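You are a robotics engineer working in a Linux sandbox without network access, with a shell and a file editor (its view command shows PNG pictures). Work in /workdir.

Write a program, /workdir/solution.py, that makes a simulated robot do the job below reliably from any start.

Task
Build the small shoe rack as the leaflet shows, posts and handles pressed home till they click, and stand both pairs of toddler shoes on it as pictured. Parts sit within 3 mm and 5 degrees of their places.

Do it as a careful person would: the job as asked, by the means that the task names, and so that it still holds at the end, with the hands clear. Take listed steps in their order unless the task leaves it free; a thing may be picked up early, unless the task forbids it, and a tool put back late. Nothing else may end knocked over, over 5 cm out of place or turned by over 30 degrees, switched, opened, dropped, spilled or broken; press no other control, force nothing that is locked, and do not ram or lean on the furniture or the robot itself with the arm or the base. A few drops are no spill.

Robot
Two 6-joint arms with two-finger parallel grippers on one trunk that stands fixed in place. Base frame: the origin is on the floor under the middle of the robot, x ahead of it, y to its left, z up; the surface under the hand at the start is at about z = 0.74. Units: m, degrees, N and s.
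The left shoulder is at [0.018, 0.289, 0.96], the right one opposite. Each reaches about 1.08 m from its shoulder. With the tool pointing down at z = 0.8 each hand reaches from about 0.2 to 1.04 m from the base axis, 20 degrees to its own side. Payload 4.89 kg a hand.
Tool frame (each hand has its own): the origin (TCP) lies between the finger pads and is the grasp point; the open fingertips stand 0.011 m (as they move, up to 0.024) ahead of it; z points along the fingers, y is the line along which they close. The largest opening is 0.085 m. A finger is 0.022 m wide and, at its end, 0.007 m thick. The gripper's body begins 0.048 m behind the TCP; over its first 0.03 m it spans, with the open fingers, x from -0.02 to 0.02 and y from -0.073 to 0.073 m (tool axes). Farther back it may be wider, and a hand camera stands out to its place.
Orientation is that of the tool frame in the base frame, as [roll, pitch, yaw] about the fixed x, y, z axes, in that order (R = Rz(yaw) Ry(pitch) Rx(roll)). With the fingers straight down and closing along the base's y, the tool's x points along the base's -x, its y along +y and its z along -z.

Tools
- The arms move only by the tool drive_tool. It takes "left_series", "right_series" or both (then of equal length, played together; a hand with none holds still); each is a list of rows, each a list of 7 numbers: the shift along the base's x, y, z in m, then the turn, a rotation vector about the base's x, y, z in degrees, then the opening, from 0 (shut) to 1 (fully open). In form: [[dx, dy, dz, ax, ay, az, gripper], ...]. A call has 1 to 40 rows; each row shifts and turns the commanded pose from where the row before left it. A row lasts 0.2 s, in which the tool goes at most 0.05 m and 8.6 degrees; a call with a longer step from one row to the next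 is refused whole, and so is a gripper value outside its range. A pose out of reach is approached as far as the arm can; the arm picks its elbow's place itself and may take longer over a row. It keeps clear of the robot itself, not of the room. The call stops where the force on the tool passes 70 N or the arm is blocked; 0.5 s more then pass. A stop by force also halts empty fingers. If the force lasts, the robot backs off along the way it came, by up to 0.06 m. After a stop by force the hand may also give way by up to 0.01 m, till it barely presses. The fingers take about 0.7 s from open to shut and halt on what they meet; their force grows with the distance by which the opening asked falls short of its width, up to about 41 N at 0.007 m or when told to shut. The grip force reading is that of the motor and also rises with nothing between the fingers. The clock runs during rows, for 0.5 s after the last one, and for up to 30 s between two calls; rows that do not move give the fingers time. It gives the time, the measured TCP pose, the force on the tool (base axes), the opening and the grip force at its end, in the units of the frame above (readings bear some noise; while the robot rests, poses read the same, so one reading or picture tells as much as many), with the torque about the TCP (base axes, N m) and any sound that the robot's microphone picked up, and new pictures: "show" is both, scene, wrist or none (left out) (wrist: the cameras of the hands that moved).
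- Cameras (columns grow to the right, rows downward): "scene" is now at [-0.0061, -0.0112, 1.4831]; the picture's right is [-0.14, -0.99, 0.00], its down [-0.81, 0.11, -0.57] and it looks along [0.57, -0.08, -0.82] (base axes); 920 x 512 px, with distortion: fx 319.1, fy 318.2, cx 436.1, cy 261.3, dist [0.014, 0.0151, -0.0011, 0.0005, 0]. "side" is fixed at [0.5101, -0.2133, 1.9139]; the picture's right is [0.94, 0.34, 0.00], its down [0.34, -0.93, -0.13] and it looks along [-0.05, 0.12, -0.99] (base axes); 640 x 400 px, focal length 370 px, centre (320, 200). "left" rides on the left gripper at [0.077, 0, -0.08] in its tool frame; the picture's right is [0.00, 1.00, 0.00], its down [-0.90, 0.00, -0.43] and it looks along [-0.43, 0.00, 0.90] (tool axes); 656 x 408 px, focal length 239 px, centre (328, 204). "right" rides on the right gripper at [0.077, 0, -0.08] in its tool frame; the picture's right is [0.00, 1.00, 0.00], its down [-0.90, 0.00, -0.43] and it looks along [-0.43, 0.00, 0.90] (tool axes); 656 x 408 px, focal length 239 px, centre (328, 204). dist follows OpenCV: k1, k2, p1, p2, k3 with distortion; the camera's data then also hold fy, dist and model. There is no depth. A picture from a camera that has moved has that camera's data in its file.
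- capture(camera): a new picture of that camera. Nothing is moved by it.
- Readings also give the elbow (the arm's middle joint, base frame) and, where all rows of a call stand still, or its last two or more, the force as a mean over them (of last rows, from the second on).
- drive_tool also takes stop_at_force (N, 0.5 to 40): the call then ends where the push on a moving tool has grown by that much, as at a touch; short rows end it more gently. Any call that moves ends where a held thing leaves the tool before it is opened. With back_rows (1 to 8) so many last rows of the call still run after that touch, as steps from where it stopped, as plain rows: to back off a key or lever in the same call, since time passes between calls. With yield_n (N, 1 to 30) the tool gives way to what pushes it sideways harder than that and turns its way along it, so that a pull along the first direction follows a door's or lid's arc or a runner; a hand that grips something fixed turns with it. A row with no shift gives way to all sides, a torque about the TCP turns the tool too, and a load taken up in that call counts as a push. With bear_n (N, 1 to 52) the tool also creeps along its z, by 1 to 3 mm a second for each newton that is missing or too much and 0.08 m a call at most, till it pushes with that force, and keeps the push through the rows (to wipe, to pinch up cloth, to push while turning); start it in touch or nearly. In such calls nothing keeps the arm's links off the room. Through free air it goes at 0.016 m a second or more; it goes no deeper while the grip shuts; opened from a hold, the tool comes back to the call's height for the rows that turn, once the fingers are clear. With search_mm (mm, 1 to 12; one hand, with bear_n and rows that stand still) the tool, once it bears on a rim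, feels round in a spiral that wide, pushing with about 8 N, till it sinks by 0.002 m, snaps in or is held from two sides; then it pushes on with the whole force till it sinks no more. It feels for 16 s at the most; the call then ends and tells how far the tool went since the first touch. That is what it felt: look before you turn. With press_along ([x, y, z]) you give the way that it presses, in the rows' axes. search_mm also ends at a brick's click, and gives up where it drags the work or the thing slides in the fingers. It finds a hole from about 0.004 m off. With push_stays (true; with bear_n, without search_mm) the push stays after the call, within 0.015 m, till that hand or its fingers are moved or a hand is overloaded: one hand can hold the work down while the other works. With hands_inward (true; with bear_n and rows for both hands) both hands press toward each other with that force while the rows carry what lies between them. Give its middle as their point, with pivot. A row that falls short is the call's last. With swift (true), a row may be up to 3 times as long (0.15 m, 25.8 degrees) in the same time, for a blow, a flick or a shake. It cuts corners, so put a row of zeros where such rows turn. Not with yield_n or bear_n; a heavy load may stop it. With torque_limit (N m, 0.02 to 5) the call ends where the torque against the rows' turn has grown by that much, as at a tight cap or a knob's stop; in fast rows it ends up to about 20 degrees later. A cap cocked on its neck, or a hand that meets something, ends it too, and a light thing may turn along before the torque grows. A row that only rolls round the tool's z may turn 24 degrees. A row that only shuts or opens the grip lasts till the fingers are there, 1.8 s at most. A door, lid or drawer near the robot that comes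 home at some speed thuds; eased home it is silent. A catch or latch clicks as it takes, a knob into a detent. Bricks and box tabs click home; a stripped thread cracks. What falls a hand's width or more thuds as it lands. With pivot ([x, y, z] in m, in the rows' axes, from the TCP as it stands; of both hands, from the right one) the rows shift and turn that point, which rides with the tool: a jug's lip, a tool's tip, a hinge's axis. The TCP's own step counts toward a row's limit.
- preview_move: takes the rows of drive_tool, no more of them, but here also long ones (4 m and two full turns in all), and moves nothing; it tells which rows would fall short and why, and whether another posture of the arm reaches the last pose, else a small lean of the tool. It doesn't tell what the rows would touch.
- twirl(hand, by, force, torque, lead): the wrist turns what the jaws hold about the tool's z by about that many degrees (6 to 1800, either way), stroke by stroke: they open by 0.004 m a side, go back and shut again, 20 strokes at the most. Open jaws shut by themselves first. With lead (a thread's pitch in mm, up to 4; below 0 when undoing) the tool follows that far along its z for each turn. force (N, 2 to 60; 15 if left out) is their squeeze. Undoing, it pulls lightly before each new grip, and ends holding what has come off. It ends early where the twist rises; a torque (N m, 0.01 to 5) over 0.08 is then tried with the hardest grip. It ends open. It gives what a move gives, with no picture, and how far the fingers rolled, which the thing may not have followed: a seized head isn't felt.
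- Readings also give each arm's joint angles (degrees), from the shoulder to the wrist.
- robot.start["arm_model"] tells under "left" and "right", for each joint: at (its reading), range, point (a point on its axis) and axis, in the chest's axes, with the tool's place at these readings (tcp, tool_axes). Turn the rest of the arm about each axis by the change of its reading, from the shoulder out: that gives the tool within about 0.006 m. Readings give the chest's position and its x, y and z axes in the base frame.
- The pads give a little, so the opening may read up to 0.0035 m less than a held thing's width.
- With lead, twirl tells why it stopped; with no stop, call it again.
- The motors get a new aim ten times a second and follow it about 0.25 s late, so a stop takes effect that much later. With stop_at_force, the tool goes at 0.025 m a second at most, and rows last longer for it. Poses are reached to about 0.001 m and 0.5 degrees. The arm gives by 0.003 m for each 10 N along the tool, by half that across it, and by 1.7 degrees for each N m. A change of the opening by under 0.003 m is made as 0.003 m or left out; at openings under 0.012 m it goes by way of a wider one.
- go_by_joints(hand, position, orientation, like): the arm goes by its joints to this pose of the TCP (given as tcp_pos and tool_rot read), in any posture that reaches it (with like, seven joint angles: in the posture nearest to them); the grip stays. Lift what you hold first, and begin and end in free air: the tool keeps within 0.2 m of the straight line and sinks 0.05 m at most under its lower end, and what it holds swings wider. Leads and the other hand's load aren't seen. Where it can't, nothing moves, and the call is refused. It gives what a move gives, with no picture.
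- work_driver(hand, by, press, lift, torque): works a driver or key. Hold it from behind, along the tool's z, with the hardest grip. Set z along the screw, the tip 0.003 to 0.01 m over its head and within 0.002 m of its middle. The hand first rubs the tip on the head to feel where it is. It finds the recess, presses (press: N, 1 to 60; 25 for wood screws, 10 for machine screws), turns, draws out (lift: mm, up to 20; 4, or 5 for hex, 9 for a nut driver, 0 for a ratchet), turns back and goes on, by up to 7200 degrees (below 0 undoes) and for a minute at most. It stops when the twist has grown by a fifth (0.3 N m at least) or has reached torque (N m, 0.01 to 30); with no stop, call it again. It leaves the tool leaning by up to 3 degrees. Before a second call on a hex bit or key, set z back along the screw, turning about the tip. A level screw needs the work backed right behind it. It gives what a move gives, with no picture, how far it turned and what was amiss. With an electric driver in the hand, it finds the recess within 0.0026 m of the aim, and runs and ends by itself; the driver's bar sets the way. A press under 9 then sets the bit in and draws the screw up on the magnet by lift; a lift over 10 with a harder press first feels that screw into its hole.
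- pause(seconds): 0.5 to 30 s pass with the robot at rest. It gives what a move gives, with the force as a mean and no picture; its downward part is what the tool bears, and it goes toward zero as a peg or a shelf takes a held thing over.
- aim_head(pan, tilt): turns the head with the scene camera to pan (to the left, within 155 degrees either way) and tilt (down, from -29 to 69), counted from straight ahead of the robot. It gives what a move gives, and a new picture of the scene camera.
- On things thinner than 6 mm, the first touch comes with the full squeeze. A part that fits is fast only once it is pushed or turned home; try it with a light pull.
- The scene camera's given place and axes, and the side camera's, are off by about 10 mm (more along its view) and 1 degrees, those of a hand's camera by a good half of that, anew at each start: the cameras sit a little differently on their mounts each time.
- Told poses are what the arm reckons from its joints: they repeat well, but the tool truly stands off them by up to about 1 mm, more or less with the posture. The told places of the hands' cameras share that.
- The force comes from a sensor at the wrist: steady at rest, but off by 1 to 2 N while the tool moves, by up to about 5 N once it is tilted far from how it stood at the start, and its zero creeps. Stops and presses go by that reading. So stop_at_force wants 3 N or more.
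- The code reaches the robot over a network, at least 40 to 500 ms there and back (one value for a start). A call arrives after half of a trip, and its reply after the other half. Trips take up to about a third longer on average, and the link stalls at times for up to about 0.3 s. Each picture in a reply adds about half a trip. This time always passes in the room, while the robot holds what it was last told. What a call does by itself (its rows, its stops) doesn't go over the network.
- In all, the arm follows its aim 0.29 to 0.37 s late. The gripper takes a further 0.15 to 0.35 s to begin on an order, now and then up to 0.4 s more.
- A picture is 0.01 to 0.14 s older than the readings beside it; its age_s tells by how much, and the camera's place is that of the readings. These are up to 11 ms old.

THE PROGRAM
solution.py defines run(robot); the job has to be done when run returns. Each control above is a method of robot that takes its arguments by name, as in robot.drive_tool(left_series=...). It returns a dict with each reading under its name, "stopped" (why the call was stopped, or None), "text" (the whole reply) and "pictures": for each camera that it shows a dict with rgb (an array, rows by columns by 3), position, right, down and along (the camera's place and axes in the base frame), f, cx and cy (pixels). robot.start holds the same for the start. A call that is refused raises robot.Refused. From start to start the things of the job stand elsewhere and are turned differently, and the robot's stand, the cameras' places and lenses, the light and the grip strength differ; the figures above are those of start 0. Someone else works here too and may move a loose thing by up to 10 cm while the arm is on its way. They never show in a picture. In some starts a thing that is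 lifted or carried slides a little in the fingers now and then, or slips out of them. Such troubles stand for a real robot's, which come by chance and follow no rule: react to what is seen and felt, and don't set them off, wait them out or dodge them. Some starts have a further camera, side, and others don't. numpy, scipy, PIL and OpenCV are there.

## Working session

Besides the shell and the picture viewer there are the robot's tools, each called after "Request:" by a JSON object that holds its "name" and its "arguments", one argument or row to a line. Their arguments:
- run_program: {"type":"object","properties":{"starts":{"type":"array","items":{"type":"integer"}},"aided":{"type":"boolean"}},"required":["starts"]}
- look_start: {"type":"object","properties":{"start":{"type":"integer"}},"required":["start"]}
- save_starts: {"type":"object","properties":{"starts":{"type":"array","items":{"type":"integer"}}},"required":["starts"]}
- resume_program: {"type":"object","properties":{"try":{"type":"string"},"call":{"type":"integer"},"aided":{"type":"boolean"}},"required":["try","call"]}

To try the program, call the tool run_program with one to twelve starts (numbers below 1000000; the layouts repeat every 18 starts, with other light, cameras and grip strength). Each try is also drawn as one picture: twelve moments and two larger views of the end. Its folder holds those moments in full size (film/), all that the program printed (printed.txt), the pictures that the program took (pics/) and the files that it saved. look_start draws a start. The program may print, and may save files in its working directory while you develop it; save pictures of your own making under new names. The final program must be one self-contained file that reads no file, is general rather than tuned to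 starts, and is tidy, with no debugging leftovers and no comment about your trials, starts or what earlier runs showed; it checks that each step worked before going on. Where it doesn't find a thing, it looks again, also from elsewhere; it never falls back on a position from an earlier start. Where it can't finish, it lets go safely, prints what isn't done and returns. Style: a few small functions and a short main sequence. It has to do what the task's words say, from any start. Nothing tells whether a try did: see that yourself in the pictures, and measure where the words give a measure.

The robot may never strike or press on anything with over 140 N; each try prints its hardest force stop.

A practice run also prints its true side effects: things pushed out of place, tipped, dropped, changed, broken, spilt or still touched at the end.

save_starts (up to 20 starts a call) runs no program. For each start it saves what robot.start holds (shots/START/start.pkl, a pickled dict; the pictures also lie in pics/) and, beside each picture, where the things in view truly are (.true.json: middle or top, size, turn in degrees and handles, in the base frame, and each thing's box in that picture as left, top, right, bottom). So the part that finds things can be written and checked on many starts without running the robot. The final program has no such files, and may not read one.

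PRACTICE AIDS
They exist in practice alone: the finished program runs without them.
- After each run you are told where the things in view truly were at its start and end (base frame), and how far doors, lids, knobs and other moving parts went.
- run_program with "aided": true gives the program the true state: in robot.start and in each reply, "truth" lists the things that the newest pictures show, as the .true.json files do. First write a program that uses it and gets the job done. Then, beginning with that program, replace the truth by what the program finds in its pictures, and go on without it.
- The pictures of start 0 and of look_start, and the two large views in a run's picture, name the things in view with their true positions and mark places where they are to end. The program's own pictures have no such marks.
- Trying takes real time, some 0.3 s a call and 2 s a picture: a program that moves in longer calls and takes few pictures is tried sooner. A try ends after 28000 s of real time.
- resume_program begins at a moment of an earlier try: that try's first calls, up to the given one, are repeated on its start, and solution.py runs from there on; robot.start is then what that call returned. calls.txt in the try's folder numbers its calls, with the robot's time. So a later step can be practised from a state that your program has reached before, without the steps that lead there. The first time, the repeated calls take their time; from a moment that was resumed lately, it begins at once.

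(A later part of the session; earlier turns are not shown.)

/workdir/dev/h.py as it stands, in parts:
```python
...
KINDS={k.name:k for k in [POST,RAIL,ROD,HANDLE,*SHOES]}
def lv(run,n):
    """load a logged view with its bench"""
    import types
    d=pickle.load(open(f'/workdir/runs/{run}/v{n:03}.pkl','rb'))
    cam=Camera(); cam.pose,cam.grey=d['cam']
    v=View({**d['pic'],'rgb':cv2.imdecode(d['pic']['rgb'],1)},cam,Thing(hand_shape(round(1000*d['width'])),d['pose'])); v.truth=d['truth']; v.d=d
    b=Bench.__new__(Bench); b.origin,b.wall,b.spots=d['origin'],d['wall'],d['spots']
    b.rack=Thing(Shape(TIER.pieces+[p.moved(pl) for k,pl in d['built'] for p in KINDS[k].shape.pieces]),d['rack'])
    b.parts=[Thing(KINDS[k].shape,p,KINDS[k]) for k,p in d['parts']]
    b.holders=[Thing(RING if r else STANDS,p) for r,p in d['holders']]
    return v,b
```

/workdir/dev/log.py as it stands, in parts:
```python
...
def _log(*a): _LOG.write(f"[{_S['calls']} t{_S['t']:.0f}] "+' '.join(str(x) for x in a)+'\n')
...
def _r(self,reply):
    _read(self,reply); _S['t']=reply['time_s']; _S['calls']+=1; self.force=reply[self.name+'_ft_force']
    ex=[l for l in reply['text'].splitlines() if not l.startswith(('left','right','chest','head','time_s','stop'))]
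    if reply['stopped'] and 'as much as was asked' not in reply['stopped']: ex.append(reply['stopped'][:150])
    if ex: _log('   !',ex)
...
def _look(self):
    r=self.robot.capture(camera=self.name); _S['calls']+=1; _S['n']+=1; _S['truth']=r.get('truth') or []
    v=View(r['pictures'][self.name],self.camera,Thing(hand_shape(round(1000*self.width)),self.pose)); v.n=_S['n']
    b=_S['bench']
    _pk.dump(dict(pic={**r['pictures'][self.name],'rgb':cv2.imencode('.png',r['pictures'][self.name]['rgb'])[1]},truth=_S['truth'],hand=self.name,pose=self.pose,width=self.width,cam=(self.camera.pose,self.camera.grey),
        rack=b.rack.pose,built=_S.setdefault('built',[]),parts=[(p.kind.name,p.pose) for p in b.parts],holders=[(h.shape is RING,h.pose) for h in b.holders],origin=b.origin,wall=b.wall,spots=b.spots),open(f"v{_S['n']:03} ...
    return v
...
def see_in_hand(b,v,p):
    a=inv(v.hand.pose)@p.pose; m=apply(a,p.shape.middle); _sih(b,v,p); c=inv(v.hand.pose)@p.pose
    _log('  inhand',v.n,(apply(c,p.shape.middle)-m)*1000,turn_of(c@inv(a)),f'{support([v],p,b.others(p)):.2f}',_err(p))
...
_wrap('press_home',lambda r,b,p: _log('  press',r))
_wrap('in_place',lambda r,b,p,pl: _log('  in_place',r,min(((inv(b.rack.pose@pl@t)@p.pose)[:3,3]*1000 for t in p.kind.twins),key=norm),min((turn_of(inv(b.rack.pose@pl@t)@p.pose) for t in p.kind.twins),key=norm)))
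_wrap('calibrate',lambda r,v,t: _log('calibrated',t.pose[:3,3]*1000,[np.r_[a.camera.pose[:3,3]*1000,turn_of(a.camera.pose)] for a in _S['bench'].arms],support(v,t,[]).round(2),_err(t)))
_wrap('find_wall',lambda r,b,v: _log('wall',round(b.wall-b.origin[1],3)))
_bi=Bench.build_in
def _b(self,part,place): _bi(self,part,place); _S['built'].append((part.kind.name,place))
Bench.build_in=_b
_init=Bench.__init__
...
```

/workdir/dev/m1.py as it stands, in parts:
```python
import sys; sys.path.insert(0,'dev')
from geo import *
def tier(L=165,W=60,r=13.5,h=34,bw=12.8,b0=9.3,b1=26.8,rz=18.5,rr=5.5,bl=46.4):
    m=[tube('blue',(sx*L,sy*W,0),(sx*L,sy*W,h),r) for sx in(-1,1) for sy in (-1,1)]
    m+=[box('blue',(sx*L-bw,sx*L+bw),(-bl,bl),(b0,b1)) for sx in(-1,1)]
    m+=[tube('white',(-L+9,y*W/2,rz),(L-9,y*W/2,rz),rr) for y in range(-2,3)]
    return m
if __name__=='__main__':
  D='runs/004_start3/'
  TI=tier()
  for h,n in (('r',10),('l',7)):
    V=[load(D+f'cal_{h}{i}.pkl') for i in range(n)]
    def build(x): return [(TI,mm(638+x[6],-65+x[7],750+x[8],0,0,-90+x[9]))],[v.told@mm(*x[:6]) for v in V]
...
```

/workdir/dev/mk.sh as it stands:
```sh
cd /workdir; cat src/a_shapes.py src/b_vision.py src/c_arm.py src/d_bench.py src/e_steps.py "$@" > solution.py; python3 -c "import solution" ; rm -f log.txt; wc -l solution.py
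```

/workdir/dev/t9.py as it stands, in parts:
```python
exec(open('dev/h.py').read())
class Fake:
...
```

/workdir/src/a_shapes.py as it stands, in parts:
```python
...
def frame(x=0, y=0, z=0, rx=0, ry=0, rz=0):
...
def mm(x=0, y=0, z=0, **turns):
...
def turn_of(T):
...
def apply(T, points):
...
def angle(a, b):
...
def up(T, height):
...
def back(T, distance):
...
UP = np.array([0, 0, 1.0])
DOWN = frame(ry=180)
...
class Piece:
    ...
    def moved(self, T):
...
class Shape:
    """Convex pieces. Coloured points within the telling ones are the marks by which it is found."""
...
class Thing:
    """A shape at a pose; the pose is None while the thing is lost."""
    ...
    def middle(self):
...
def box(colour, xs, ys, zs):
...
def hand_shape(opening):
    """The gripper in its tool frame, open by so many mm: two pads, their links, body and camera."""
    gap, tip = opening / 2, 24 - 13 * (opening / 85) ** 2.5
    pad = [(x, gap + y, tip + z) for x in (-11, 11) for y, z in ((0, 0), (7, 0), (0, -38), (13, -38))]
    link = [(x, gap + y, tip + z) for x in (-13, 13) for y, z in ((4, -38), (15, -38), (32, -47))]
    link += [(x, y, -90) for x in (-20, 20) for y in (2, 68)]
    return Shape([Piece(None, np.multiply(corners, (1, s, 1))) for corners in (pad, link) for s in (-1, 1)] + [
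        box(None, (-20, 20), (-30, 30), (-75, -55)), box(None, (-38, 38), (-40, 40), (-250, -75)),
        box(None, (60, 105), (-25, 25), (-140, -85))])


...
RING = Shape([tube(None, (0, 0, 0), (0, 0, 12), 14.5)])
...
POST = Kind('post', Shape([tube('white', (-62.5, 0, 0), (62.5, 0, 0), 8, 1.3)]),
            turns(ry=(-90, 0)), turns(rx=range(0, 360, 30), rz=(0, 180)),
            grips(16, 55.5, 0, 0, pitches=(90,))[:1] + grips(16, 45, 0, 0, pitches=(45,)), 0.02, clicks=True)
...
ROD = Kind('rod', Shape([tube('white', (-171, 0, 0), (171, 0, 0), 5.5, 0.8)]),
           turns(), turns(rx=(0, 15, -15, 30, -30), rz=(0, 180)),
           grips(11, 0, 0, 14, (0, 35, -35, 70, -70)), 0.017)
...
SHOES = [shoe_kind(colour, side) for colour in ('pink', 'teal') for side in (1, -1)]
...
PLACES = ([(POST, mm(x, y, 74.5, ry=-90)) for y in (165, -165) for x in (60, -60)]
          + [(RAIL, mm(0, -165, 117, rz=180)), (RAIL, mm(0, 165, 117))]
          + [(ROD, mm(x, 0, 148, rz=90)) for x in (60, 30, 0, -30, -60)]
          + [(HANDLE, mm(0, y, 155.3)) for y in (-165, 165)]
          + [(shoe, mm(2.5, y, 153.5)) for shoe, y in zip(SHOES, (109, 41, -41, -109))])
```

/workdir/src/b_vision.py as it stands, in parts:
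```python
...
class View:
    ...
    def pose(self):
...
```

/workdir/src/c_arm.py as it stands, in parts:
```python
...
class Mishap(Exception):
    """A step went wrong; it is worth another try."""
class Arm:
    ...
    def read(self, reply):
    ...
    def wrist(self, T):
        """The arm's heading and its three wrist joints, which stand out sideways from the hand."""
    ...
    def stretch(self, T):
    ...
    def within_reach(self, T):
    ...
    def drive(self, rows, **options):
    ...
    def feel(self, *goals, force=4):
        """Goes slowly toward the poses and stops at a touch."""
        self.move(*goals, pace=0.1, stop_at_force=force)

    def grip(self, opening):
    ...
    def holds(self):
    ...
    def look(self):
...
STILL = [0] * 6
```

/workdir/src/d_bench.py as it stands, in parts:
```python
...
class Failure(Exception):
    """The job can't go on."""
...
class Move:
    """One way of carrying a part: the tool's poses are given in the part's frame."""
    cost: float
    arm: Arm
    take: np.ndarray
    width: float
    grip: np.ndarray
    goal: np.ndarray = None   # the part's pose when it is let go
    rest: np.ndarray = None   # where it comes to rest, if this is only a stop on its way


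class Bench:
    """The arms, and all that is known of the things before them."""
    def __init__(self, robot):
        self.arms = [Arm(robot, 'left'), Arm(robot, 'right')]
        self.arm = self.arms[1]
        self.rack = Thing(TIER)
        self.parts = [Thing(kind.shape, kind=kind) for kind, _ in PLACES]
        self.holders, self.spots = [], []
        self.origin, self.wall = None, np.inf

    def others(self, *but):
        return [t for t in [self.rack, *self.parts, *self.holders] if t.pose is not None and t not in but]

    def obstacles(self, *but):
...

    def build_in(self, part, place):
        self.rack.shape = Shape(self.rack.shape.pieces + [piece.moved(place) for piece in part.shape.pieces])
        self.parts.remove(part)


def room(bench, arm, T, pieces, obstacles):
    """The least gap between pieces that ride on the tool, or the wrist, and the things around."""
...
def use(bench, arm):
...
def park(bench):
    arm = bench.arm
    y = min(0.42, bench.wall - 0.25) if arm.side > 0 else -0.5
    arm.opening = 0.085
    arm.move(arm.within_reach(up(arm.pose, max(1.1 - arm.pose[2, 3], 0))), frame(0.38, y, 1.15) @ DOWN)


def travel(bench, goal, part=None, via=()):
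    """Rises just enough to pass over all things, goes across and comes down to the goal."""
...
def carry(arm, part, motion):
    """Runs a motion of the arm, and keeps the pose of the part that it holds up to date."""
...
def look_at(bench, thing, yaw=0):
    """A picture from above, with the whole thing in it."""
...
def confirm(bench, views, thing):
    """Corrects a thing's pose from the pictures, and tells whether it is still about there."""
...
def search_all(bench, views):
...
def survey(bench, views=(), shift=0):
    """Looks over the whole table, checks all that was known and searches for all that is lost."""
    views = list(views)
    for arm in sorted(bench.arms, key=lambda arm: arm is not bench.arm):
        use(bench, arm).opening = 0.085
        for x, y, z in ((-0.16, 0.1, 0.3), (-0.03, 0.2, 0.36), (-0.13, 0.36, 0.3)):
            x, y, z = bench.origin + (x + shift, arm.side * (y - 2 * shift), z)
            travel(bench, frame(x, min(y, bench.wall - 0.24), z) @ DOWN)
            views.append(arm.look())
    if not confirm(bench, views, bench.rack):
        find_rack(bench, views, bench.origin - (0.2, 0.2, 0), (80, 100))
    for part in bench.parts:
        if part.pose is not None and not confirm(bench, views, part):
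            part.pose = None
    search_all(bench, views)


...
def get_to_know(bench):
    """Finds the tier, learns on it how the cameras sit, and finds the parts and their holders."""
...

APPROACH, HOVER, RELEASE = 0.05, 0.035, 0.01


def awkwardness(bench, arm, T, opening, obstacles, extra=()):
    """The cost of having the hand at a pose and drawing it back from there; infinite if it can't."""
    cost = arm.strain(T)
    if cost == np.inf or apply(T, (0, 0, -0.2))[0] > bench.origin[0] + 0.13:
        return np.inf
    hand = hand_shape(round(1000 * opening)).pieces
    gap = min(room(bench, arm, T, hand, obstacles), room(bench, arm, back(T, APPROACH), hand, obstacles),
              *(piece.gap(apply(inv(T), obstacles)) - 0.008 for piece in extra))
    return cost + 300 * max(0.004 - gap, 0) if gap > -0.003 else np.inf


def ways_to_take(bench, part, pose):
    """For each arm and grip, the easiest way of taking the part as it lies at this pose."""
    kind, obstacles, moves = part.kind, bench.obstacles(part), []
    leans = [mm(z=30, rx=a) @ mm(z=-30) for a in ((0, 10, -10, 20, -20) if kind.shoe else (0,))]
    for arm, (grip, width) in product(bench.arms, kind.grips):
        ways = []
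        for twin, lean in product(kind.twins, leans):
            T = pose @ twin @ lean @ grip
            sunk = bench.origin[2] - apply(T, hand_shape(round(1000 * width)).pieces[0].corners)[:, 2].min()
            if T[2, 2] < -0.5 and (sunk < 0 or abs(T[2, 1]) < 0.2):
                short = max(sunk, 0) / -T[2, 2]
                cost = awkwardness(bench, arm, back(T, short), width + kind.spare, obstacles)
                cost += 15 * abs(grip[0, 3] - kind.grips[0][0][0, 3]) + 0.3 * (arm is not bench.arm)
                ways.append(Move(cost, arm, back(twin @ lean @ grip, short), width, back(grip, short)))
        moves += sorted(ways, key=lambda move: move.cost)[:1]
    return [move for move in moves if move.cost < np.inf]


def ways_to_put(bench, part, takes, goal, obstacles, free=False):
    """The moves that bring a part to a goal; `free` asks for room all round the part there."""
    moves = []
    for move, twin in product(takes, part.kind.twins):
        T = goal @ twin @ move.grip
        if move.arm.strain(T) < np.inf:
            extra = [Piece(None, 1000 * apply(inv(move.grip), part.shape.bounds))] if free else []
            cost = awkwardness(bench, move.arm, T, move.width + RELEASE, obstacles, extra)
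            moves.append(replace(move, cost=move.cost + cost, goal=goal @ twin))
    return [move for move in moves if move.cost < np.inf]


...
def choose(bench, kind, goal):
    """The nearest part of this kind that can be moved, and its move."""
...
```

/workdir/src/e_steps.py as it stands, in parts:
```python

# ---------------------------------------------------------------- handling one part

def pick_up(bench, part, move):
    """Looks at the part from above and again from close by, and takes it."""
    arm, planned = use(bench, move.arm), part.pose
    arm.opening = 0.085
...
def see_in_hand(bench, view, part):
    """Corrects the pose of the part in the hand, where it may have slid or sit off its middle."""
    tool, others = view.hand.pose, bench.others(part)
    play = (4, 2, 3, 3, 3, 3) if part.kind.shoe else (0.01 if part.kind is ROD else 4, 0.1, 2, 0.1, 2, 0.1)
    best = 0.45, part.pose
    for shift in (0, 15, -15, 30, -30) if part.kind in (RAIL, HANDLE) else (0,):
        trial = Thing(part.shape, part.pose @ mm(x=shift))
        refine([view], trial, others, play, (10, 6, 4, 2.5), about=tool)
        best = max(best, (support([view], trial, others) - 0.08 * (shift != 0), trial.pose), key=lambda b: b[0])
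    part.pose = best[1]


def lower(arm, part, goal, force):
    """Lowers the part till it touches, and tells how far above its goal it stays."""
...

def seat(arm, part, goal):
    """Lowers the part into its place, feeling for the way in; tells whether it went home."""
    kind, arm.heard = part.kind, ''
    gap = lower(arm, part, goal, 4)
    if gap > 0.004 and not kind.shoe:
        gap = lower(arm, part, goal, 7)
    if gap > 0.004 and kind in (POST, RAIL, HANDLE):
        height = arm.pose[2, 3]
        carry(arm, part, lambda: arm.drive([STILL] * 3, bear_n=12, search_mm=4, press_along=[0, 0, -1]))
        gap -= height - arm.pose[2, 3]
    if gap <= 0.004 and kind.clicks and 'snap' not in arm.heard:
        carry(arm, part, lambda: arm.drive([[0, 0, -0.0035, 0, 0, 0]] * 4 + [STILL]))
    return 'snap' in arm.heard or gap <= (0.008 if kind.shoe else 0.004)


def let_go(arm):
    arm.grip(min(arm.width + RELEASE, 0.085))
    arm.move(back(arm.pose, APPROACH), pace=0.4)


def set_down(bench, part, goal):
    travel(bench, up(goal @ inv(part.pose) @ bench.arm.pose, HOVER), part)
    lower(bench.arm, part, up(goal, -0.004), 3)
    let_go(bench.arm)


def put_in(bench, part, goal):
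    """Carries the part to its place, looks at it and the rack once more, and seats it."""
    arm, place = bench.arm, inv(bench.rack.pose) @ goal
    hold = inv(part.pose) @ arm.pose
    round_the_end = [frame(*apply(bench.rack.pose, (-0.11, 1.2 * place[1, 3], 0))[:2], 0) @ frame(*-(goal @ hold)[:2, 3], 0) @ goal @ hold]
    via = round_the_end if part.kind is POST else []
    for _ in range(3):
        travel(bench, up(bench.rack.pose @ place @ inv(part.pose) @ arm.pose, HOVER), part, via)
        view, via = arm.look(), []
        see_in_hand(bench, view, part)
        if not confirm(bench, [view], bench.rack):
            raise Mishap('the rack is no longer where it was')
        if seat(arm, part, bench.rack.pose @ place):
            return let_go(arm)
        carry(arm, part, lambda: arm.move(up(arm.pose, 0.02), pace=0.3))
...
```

View /workdir/start0/pics/000_side.png

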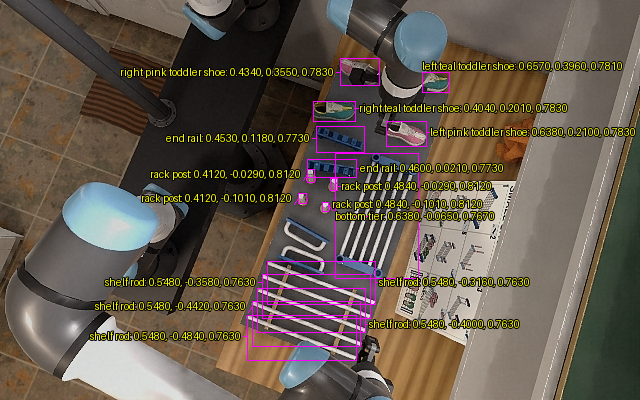

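```bash
cd /workdir && ls -la v | head -40; sed -n 1,30p dev/m7.py; sed -n 1,20p dev/m8.py; sed -n 1,30p dev/m2.py
```

```text
total 59600
drwxr-xr-x 2 agent agent    4096 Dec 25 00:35 .
drwxr-xr-x 9 agent agent    4096 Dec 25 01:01 ..
-rw-r--r-- 1 agent agent     896 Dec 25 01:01 1.txt
-rw-r--r-- 1 agent agent     802 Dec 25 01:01 2.txt
-rw-r--r-- 1 agent agent 2523987 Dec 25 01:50 a.png
-rw-r--r-- 1 agent agent   27718 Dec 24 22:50 all.txt
-rw-r--r-- 1 agent agent 4092189 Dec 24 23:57 b.png
-rw-r--r-- 1 agent agent 3028808 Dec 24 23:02 c.png
-rw-r--r-- 1 agent agent    7127 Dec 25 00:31 cal.pkl
-rw-r--r-- 1 agent agent 3653518 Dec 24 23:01 cal_l.png
-rw-r--r-- 1 agent agent 2994615 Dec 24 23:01 cal_r.png
-rw-r--r-- 1 agent agent 4106786 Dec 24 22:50 g0.png
-rw-r--r-- 1 agent agent 3888824 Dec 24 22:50 g1.png
-rw-r--r-- 1 agent agent 3718312 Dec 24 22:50 g2.png
-rw-r--r-- 1 agent agent 1136831 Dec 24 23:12 leaf_rect.png
-rw-r--r-- 1 agent agent 2443867 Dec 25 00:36 s0.png
-rw-r--r-- 1 agent agent 2766276 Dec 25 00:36 s11.png
-rw-r--r-- 1 agent agent 2673430 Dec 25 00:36 s12.png
-rw-r--r-- 1 agent agent 2883331 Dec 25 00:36 s13.png
-rw-r--r-- 1 agent agent 2235529 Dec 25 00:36 s14.png
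-rw-r--r-- 1 agent agent 2671873 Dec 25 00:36 s15.png
-rw-r--r-- 1 agent agent 2180089 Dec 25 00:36 s17.png
-rw-r--r-- 1 agent agent 2851475 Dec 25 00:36 s4.png
-rw-r--r-- 1 agent agent 2690137 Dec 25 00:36 s5.png
-rw-r--r-- 1 agent agent 2606401 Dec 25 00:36 s6.png
-rw-r--r-- 1 agent agent 2815797 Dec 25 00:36 s7.png
-rw-r--r-- 1 agent agent 2971673 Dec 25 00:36 s9.png
import sys; sys.path.insert(0,'dev')
from geo import *
from m1 import tier
from m3 import rail,handle
D='runs/006_start2/'
V=[load(D+n+'.pkl') for n in('rail_pre0','rail_near0','rail_pre1','rail_done0','rail_done1')]
TI=tier(); RA=rail(13,20,13,73.5,20.4,25.3,38.3,6.7,6.2,3); HA=handle(12.3,73.5,8,61.7,42,6,15)
def build(x):
    def th(n):
        r1=mm(403,50,750,0,0,-90) if n<2 else mm(588,-230,867,0,0,-90)
        r2=mm(403,118,750,0,0,-90) if n<4 else mm(588,100,867,0,0,90)
        return [(TI,mm(588,-65,750,0,0,-90)),(RA,r1),(RA,r2),(HA,mm(403+x[6],-185+x[7],750,0,0,-90+x[8])),(HA,mm(403+x[9],-245+x[10],750,0,0,-90+x[11]))]
    return th,[v.told@mm(*x[:6]) for v in V]
x=solve(build,np.zeros(12),V,[(k,['blue']) for k in range(5)],reaches=(12,8,5,3,2))
save('v/a.png',[draw(V[n],build(x)[0](n),1.5) for n in (0,1,3,4)])
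import sys; sys.path.insert(0,'dev')
from geo import *
from m3 import handle
D='runs/004_start3/'
fr=mm(*np.load(D+'fix_r.npy')[:6]); print(np.load(D+'fix_r.npy'))
V=[load(D+f'han{n}.pkl') for n in range(5)]
m=handle(12.3,73.5,8,61.7,42,6,15)
def build(x): return [(m,mm(453+x[0],-185+x[1],750+x[8],0,0,-90+x[2])),(m,mm(420+x[3],-290+x[4],763+x[5],0,0,90+x[6])@mm(0,0,0,0,100+x[7],0))],[v.told@fr for v in V]
x=solve(build,np.zeros(9),V,[(0,['blue','white']),(1,['blue','white'])],reaches=(12,8,5,3,2))
T=build(x)[0][1][1]; print(T, apply(T,[0,0,.042]))
import sys; sys.path.insert(0,'dev')
from geo import *
from m1 import tier
D='runs/004_start3/'
for h,n in (('r',10),('l',7)):
    V=[load(D+f'cal_{h}{i}.pkl') for i in range(n)]
    if h=='r': V+=[load(D+f'sock{i}.pkl') for i in range(3)]
    x0=np.load(D+f'fix_{h}.npy')
    def build(x):
        for v in V: v.f=239.2+x[19]
        return [(tier(*x[10:13],34,*x[13:19]),mm(638+x[6],-65+x[7],750+x[8],0,0,-90+x[9]))],[v.told@mm(*x[:6]) for v in V]
    x=solve(build,np.r_[x0,166,61,13,11,5,30,20,5.5,50,0],V,[(0,['blue','white'])],reaches=(4,3,2),gap=4)
    np.save(D+f'fix_{h}.npy',x[:10])
    th,cams=build(x)
    for v in V:
        # per-view residual pose
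        def b2(y): return [(th[0][0],mm(*y[:3])@th[0][1])],[v.cam]
        y=solve(b2,np.zeros(3),[v],[(0,['blue','white'])],reaches=(3,2),verbose=False); print(y.round(2))
    if h=='r': save(f'v/cal_{h}.png',[draw(v,th,3)[0:700,300:1700] for v in V[-3:]],cols=1)
```

View /workdir/v/leaf_rect.png

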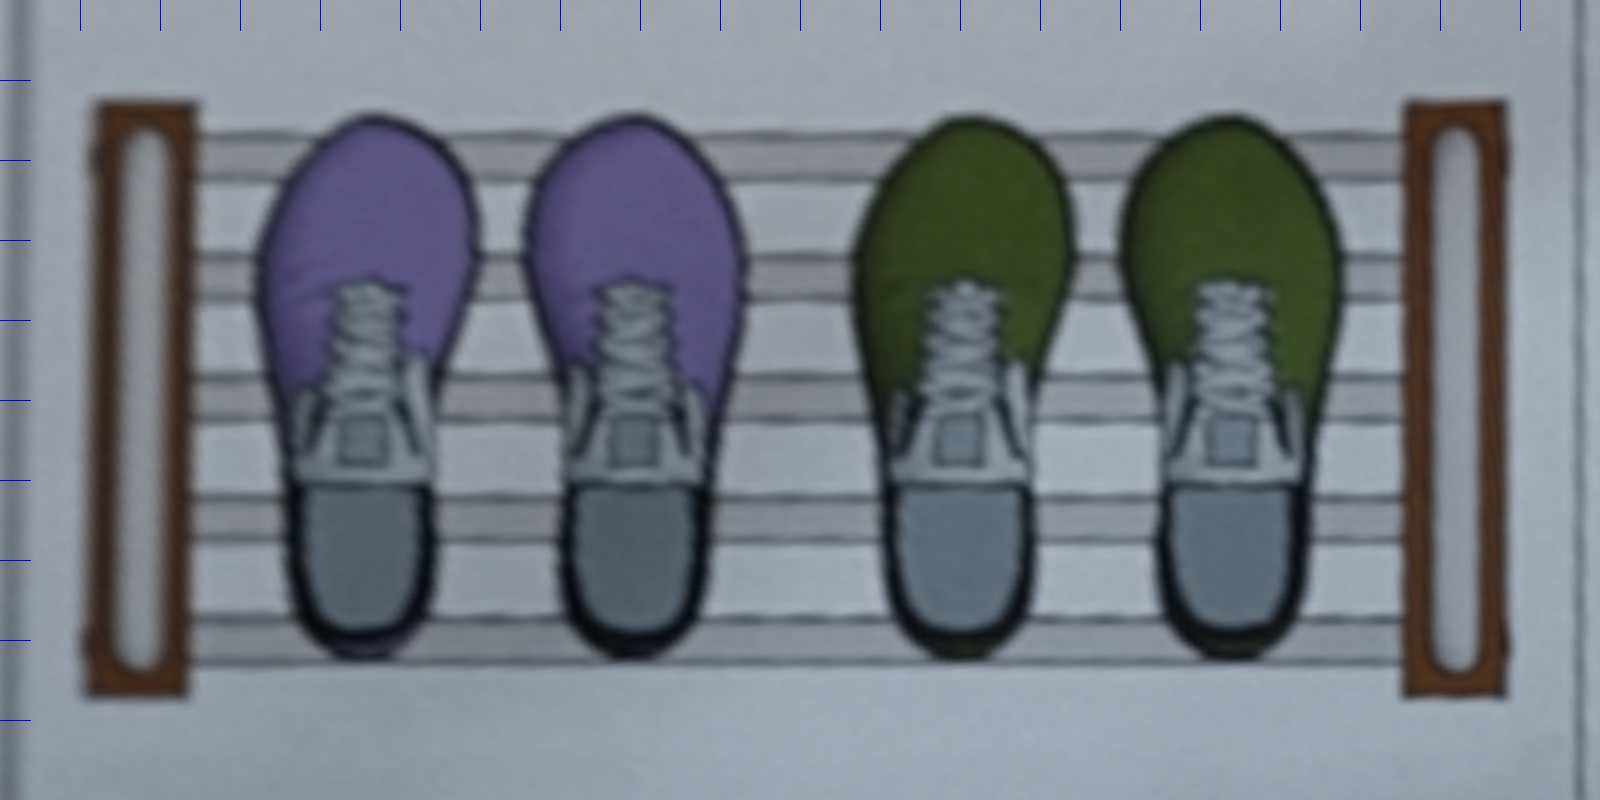

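```bash
cd /workdir && cat dev/m5.py | cut -c1-220; python3 -c "
import cv2; print(cv2.imread('v/leaf_rect.png').shape)"
```

```text
import sys; sys.path.insert(0,'dev')
from geo import *
v=load('runs/005_start10/leaf1.pkl'); im=v.rgb.astype(np.uint8)[::-1,::-1].copy()
src=(np.array([(1127-984,342),(1424-984,359),(1409-984,515),(1091-984,477)])+.5)/1.5-.5
dst=np.array([(-177.5,73.5),(177.5,73.5),(177.5,-73.5),(-177.5,-73.5)])
S=4
def topx(p): return np.c_[p[:,0]*S+800,400-p[:,1]*S]
H=cv2.getPerspectiveTransform(src.astype(np.float32),topx(dst).astype(np.float32))
out=cv2.warpPerspective(im,H,(1600,800),flags=cv2.INTER_CUBIC)
g=out.astype(float)
# plate and shoe extents
col=g[...,1]
def crossings(p,thr):
    s=np.flatnonzero(np.diff((p<thr).astype(int))); return s+.5
paper=np.median(col[20:60])
for y in (60,45,30,-30,-45,-58):
    r=int(400-y*S); print(y,((crossings(col[r-3:r+4].mean(0),paper*.62)-800)/S).round(1))
for x in (-174,-156,-112,-108,-46,-42,42,46,108,112,156,174):
    c=int(800+x*S); print(x,((400-crossings(col[:,c-3:c+4].mean(1),paper*.55))/S).round(1)[[0,-1]])
for x in range(-180,181,20): cv2.line(out,(800+x*S,0),(800+x*S,30),(255,0,0),1)
for y in range(-80,81,20): cv2.line(out,(0,400+y*S),(30,400+y*S),(255,0,0),1)
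save('v/a.png',[out],cols=1,flip=False); cv2.imwrite('v/leaf_rect.png',out)
(800, 1600, 3)
```

```bash
cd /workdir && python3 - <<'EOF'
import re
def sub(f,a,b):
    s=open(f).read(); assert s.count(a)==1,(f,a,s.count(a)); open(f,'w').write(s.replace(a,b))
A,B,C,D,E=('src/'+n for n in('a_shapes.py','b_vision.py','c_arm.py','d_bench.py','e_steps.py'))
sub(A,"box(None, (-38, 38), (-40, 40), (-250, -75)),","box(None, (-43, 43), (-43, 43), (-250, -78)),")
sub(A,"[(shoe, mm(2.5, y, 153.5)) for shoe, y in zip(SHOES, (109, 41, -41, -109))])","[(shoe, mm(1.2, y, 153.5)) for shoe, y in zip(SHOES, (107.7, 41.5, -41.5, -107.7))])")
sub(C,'''        """Goes slowly toward the poses and stops at a touch."""
''','''        """Goes slowly toward the poses, the first of which is near, and stops at a touch."""
        if norm((goals[0] - self.pose)[:3, 3]) > 0.03 or norm(turn_of(goals[0] @ inv(self.pose))) > 20:
            raise Mishap(f'the {self.name} arm fell short')
''')
sub(D,'''    cost: float
    arm: Arm
''','''    cost: float
    arm: Arm
    number: int               # which of the part's grips it uses
''')
sub(D,'''        self.holders, self.spots = [], []
''','''        self.shoes = []                     # those that stand on the rack
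        self.holders, self.spots = [], []   # what the parts came in, and where they lay
        self.failed = []                    # the grips that went wrong in the present step
''')
sub(D,'''        return [t for t in [self.rack, *self.parts, *self.holders] if t.pose is not None and t not in but]
''','''        things = [self.rack, *self.parts, *self.shoes, *self.holders]
        return [thing for thing in things if thing.pose is not None and thing not in but]
''')
sub(D,'''    def build_in(self, part, place):
        self.rack.shape = Shape(self.rack.shape.pieces + [piece.moved(place) for piece in part.shape.pieces])
        self.parts.remove(part)
''','''    def tick_off(self, part, place):
        self.parts.remove(part)
        if part.kind.shoe:
            self.shoes.append(part)
        else:
            self.rack.shape = Shape(self.rack.shape.pieces + [p.moved(place) for p in part.shape.pieces])

    def berth(self, side):
        """Where the hand on this side waits while the other one works."""
        return frame(0.3, min(0.42, self.wall - 0.25) if side > 0 else -0.55, 1.25) @ DOWN
''')
sub(D,'''    y = min(0.42, bench.wall - 0.25) if arm.side > 0 else -0.5
    arm.opening = 0.085
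    arm.move(arm.within_reach(up(arm.pose, max(1.1 - arm.pose[2, 3], 0))), frame(0.38, y, 1.15) @ DOWN)
''','''    arm.opening = 0.085
    arm.move(arm.within_reach(up(arm.pose, max(1.1 - arm.pose[2, 3], 0))), bench.berth(arm.side))
''')
sub(D,'''    for part in bench.parts:
        if part.pose is not None and not confirm(bench, views, part):
            part.pose = None
    search_all(bench, views)
''','''    doubtful = {part: part.pose for part in bench.parts
                if part.pose is not None and not confirm(bench, views, part)}
    for part in doubtful:
        part.pose = None
    search_all(bench, views)
    for part, last_seen in doubtful.items():
        part.pose = last_seen if part.pose is None else part.pose
''')
sub(D,'''APPROACH, HOVER, RELEASE = 0.05, 0.035, 0.01

''','''APPROACH, HOVER = 0.05, 0.035


def withdrawal(T):
    """How much the fingers open to let go at this pose, and where the hand then draws back to:
    along the fingers or, if they lie nearly flat, level, so that the lower one drags nothing."""
    away = back(T, APPROACH)
    return (0.01, away) if T[2, 2] < -0.5 else (0.018, up(away, T[2, 3] - away[2, 3]))

''')
sub(D,'''    if cost == np.inf or apply(T, (0, 0, -0.2))[0] > bench.origin[0] + 0.13:
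        return np.inf
    hand = hand_shape(round(1000 * opening)).pieces
    gap = min(room(bench, arm, T, hand, obstacles), room(bench, arm, back(T, APPROACH), hand, obstacles),
''','''    if cost == np.inf or apply(T, (0, 0, -0.2))[0] > bench.origin[0] + 0.13:
        return np.inf
    if norm(np.vstack([T[:3, 3], arm.wrist(T)[1]])[:, :2] - bench.berth(-arm.side)[:2, 3], axis=1).min() < 0.2:
        return np.inf
    hand = hand_shape(round(1000 * opening)).pieces
    gap = min(*(room(bench, arm, pose, hand, obstacles) for pose in (T, withdrawal(T)[1])),
''')
sub(D,"    for arm, (grip, width) in product(bench.arms, kind.grips):","    for arm, (number, (grip, width)) in product(bench.arms, enumerate(kind.grips)):")
sub(D,'''                ways.append(Move(cost, arm, back(twin @ lean @ grip, short), width, back(grip, short)))
''','''                cost += bench.failed.count((arm, number))
                ways.append(Move(cost, arm, number, back(twin @ lean @ grip, short), width, back(grip, short)))
''')
sub(D,"move.width + RELEASE, obstacles, extra)","move.width + withdrawal(T)[0], obstacles, extra)")
sub(E,"    play = (4, 2, 3, 3, 3, 3) if part.kind.shoe else (0.01 if part.kind is ROD else 4, 0.1, 2, 0.1, 2, 0.1)",
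      "    play = (4, 2, 3, 3, 3, 3) if part.kind.shoe else (0.01 if part.kind is ROD else 4, 1, 1.5, 0.1, 1, 0.2)")
s=open(E).read(); s=s[:s.index('def seat(')]+'''def seat(arm, part, goal):
    """Lowers the part into its place, feeling for the way in; tells whether it went home."""
    kind, arm.heard = part.kind, ''
    gap = lower(arm, part, goal, 4)
    if kind.shoe:
        return gap < 0.01
    if gap > 0.002 and not (kind.clicks and gap < SEATED):
        gap = lower(arm, part, goal, 15)
    if gap > SEATED and kind is not ROD:
        height = arm.pose[2, 3]
        carry(arm, part, lambda: arm.drive([STILL] * 3, bear_n=12, search_mm=4, press_along=[0, 0, -1]))
        gap -= height - arm.pose[2, 3]
    if gap < SEATED and kind.clicks and 'snap' not in arm.heard:
        carry(arm, part, lambda: arm.drive([[0, 0, -0.0035, 0, 0, 0]] * 4 + [STILL]))
    return gap < SEATED or 'snap' in arm.heard


def let_go(arm):
    arm.grip(min(arm.width + withdrawal(arm.pose)[0], 0.085))
    away = withdrawal(arm.pose)[1]
    arm.move(away, *[up(away, 0.05)] * (angle(-UP, away[:3, 2]) > 45), pace=0.4)


def hover(arm, part, goal):
    """The tool's pose at which the part hangs just above its goal."""
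    return up(goal @ inv(part.pose) @ arm.pose, HOVER)


def set_down(bench, part, goal):
    travel(bench, hover(bench.arm, part, goal), part)
    lower(bench.arm, part, up(goal, -0.004), 3)
    let_go(bench.arm)


def put_in(bench, part, goal):
    """Carries the part to its place, looks at it and the rack once more, and seats it."""
    arm, place = bench.arm, inv(bench.rack.pose) @ goal
    beside_the_corner = frame(-0.11 - place[0, 3], 0.2 * place[1, 3]) @ hover(arm, part, goal)
    via = [beside_the_corner] if part.kind is POST else []
    for _ in range(3):
        travel(bench, hover(arm, part, bench.rack.pose @ place), part, via)
        view, via = arm.look(), []
        see_in_hand(bench, view, part)
        if not confirm(bench, [view], bench.rack):
            raise Mishap('the rack is no longer where it was')
        if seat(arm, part, bench.rack.pose @ place):
            part.pose = bench.rack.pose @ place
            return let_go(arm)
        carry(arm, part, lambda: arm.move(up(arm.pose, 0.02), pace=0.3))
    raise Mishap(f"the {part.kind.name} won't go in")


def press_home(bench, part):
    """Presses on top of a part with the shut fingertips, and listens for the click."""
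    arm, skin = bench.arm, part.skin()
    T = frame(*part.middle()[:2], skin[:, 2].max() + 0.024) @ DOWN
    arm.opening, arm.heard = 0, ''
    travel(bench, up(T, 0.02))
    arm.feel(up(T, 0.015), up(T, -0.006))
    arm.drive([STILL] * 10, bear_n=38)
    arm.move(up(arm.pose, APPROACH), pace=0.4)
    return 'snap' in arm.heard


def in_place(bench, part, place, limit):
    """Whether a part is seen within `limit` and 4 degrees of its place."""
    off = [inv(bench.rack.pose @ place @ twin) @ part.pose for twin in part.kind.twins]
    if part.kind in (POST, ROD):
        return any(norm(T[:3, 3]) < limit and angle(T[:3, 0], (1, 0, 0)) < 4 for T in off)
    return any(norm(T[:2, 3]) < limit and abs(T[2, 3]) < 0.005 and norm(turn_of(T)) < 4 for T in off)


def inspect(bench, part):
    """Looks at a part from above; tells whether it and the rack are about where they should be."""
    bench.arm.opening = 0.085
    view = look_at(bench, part)
    return confirm(bench, [view], bench.rack) and confirm(bench, [view], part)


def bring(bench, part, move, place):
    """Makes one move with a part; tells whether the part now sits at its place."""
    arm, origin = move.arm, part.pose
    try:
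        pick_up(bench, part, move)
        origin = part.pose
        if move.rest is None:
            put_in(bench, part, move.goal)
        else:
            set_down(bench, part, move.goal)
            part.pose = move.rest
    except Mishap:
        bench.failed.append((arm, move.number))
        if arm.holds() and abs(arm.width - move.width) < 0.01:
            set_down(bench, part, origin)
        raise
    if part.kind.clicks and move.rest is None and 'snap' in arm.heard:
        return True
    if not inspect(bench, part):
        raise Mishap(f'the {part.kind.name} is not where it was let go')
    sits = in_place(bench, part, place, 0.0023 if part.kind.shoe else 0.004)
    return sits and (not part.kind.clicks or press_home(bench, part))


# ---------------------------------------------------------------- the job

def fit(bench, kind, place):
    """Gets a part of this kind to its place. After a mishap it looks for all things anew."""
    bench.failed = []
    for attempt in range(8):
        try:
            part, move = choose(bench, kind, bench.rack.pose @ place)
            if bring(bench, part, move, place):
                return bench.tick_off(part, place)
        except Mishap as mishap:
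            print(f'{kind.name}: {mishap}; looking again')
            let_go(bench.arm)
            survey(bench, shift=0.03 * (attempt % 3 - 1))
    raise Failure(f'the {kind.name} could not be put in its place')


def check_shoes(bench):
    """Looks at each shoe on the rack once more; gives the steps that have to be done again."""
    again = []
    for kind, place in PLACES[-len(SHOES):]:
        shoe = next(shoe for shoe in bench.shoes if shoe.kind is kind)
        use(bench, min(bench.arms, key=lambda arm: arm.stretch(shoe.pose @ DOWN)))
        if not (inspect(bench, shoe) and in_place(bench, shoe, place, 0.003)):
            bench.shoes.remove(shoe)
            bench.parts.append(shoe)
            again.append((kind, place))
    return again


def work_through(bench, todo):
    while todo:
        fit(bench, *todo[0])
        todo.pop(0)


def run(robot):
    bench, todo = Bench(robot), list(PLACES)
    try:
        get_to_know(bench)
        work_through(bench, todo)
        todo += check_shoes(bench)
        work_through(bench, todo)
    except (Failure, Mishap, robot.Refused) as reason:
        print(f'Stopped: {reason}. Not done:', ', '.join(kind.name for kind, _ in todo))
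        let_go(bench.arm)
    park(bench)
'''
s=s.replace("# ---------------------------------------------------------------- handling one part\n","# ---------------------------------------------------------------- handling one part\n\nSEATED = 0.006   # a part that stops higher than this above its goal has met a rim\n\n")
open(E,'w').write(s)
L='dev/log.py'
sub(L,"if not l.startswith(('left','right','chest','head','time_s','stop'))]","if not l.startswith(('left_','right_','chest','head','time_s','stop'))]")
sub(L,"lambda r,b,p,pl: _log('  in_place'","lambda r,b,p,pl,lim: _log('  in_place'")
sub(L,'''_bi=Bench.build_in
def _b(self,part,place): _bi(self,part,place); _S['built'].append((part.kind.name,place))
Bench.build_in=_b''','''_bi=Bench.tick_off
def _b(self,part,place): _bi(self,part,place); part.kind.shoe or _S['built'].append((part.kind.name,place))
Bench.tick_off=_b''')
sub(L,"parts=[(p.kind.name,p.pose) for p in b.parts]","parts=[(p.kind.name,p.pose) for p in b.parts],shoes=[(p.kind.name,p.pose) for p in b.shoes]")
sub('dev/h.py',"    b.holders=[Thing(RING","    b.shoes=[Thing(KINDS[k].shape,p,KINDS[k]) for k,p in d.get('shoes',[])]; b.failed=[]\n    b.holders=[Thing(RING")
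EOF
cat dev/t9.py | head -40
```

```text
exec(open('dev/h.py').read())
class Fake:
    def __init__(s,n): s.start=pickle.load(open(f'shots/{n}/start.pkl','rb'))
def desc(arm,T): c=arm.coordinates(T); return f'l{norm(c[3:6]):.0f}y{c[6]:.0f}'
def bench_of(s):
    b=Bench(Fake(s)); cams=cams_of(s); b.rack.pose=cal[s][1]; b.origin=b.rack.pose[:3,3].copy()
    V=[loadv(f'runs/009_start{s}/{h}_{n}.pkl',cams) for h in cams for n in 'o s0 s1'.split()]
    u=Bench(Fake(s)); c0=dict(left=Camera()); v0=loadv(f'runs/009_start{s}/left_o.pkl',c0); ok=find_rack(u,[v0],np.array([0.3,-0.4,0.745]),(150,200)); find_wall(u,v0); print(s,ok,(u.origin-b.origin)*1000,round(u.wall-b.origin[1],3),end=' ')
    find_wall(b,V[0]); search_all(b,V)
    for part in b.parts:
        if part.pose is not None:
            spot = frame(*part.middle()[:2], b.origin[2], rz=heading(part.pose)); b.spots.append(spot[:3, 3])
            b.holders += [Thing(shape, spot) for kind, shape in ((POST, RING), (ROD, STANDS)) if part.kind is kind]
    return b
if __name__=='__main__':
  for s in map(int,sys.argv[1:]):
    t0=time.time(); b=bench_of(s); print(s,'wall',round(b.wall-b.origin[1],3),'lost',[p.kind.name for p in b.parts if p.pose is None],round(time.time()-t0)); t0=time.time()
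    for kind,place in PLACES:
        for _ in range(3):
            try: part,m=choose(b,kind,b.rack.pose@place)
            except Mishap as e: print('FAIL',e); break
            b.arm=m.arm
            if m.cost>1.6 or m.rest is not None: print(f'  {kind.name[:12]}:{m.arm.name[0]} {m.cost:.1f} {desc(m.arm,part.pose@m.take)}>{desc(m.arm,m.goal@m.grip)}',(m.rest[:2,3]-b.origin[:2]).round(2) if m.rest is not None else '',end=';')
            part.pose=m.goal if m.rest is None else m.rest
            if m.rest is None:
                if not kind.shoe: b.build_in(part,place)
                break
    print(' t',round(time.time()-t0))
```

```bash
cd /workdir && python3 - <<'EOF'
s=open('src/e_steps.py').read()
a='''    beside_the_corner = frame(-0.11 - place[0, 3], 0.2 * place[1, 3]) @ hover(arm, part, goal)
    via = [beside_the_corner] if part.kind is POST else []
'''
b='''    to_corner = bench.rack.pose[:3, :3] @ (-0.11 - place[0, 3], 0.2 * place[1, 3], 0)
    via = [frame(*to_corner) @ hover(arm, part, goal)] if part.kind is POST else []
'''
assert a in s; open('src/e_steps.py','w').write(s.replace(a,b))
s=open('dev/t9.py').read()
s=s.replace("if not kind.shoe: b.build_in(part,place)","b.tick_off(part,place)").replace("; print(s,ok,(u.origin-b.origin)*1000,round(u.wall-b.origin[1],3),end=' ')","")
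open('dev/t9.py','w').write(s)
EOF
(python3 dev/t9.py 0 4 5 6 7 9 > v/1.txt 2>&1 &) ; python3 dev/t9.py 11 12 13 14 15 17 > v/2.txt 2>&1; sleep 20; cat v/1.txt v/2.txt
```

```text
0 wall 0.632 lost [] 23
  handle:r 5.6 l7y-1>l75y-0 [-0.09 -0.25];  handle:r 4.5 l7y-9>l75y45 [-0.18 -0.14];  right pink s:l 2.6 l1y170>l0y-0 ;  right teal s:l 1.7 l1y21>l0y-0 ; t 23
4 wall 0.632 lost [] 23
  handle:r 5.4 l7y-17>l75y0 [-0.18 -0.09];  right pink s:l 2.1 l1y131>l0y0 ;  right teal s:l 2.3 l0y-6>l0y-180 ; t 19
5 wall 0.628 lost [] 22
  end rail:l 1.8 l0y-181>l0y-1 ;  right pink s:l 2.2 l4y-87>l12y-1 ;  right teal s:l 1.8 l5y6>l0y-1 ; t 8
6 wall 0.632 lost [] 20
  right pink s:l 2.6 l3y80>l12y0 ;  right teal s:r 1.7 l1y7>l0y0 ; t 7
7 wall 0.62 lost [] 22
  handle:r 5.8 l7y-2>l75y-0 [-0.22 -0.09];  right pink s:l 2.8 l8y-134>l0y1 ; t 18
9 wall 0.644 lost [] 20
  handle:r 5.2 l7y9>l75y45 [-0.23 -0.16];  right pink s:l 2.1 l0y149>l0y-0 ;  right teal s:r 1.9 l4y-13>l0y-0 ; t 16
11 wall 0.628 lost [] 23
  right pink s:l 2.2 l1y161>l0y-0 ;  right teal s:l 1.7 l1y7>l0y-0 ; t 10
12 wall 0.624 lost [] 37
  end rail:r 1.7 l0y180>l0y0 ;  right pink s:l 2.3 l12y68>l0y0 ;  right teal s:l 2.7 l3y96>l12y0 ; t 10
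13 wall 0.652 lost [] 24
  left pink sh:l 1.7 l7y0>l0y-179 ;  right teal s:l 2.5 l2y-18>l0y-179 ; t 8
14 wall 0.616 lost [] 24
  right pink s:l 2.5 l3y75>l12y0 ;  right teal s:l 2.2 l4y135>l0y0 ; t 9
15 wall 0.616 lost [] 22
  end rail:r 0.2 l0y1>l0y-0 [-0.19  0.11];  right pink s:l 1.6 l3y36>l0y1 ;  left teal sh:l 1.6 l2y89>l12y1 ;  right teal s:l 1.7 l0y8>l0y1 ; t 21
17 wall 0.62 lost [] 22
  end rail:l 1.7 l0y-1>l0y-45 [-0.18  0.18];  right pink s:l 2.3 l10y90>l0y-1 ; t 14
```

```bash
cd /workdir && sh dev/mk.sh dev/log.py; du -sh runs; df -h . | tail -1
```

```text
1195 solution.py
984M	runs
/dev/vda        252G  2.7G   79G   4% /
```

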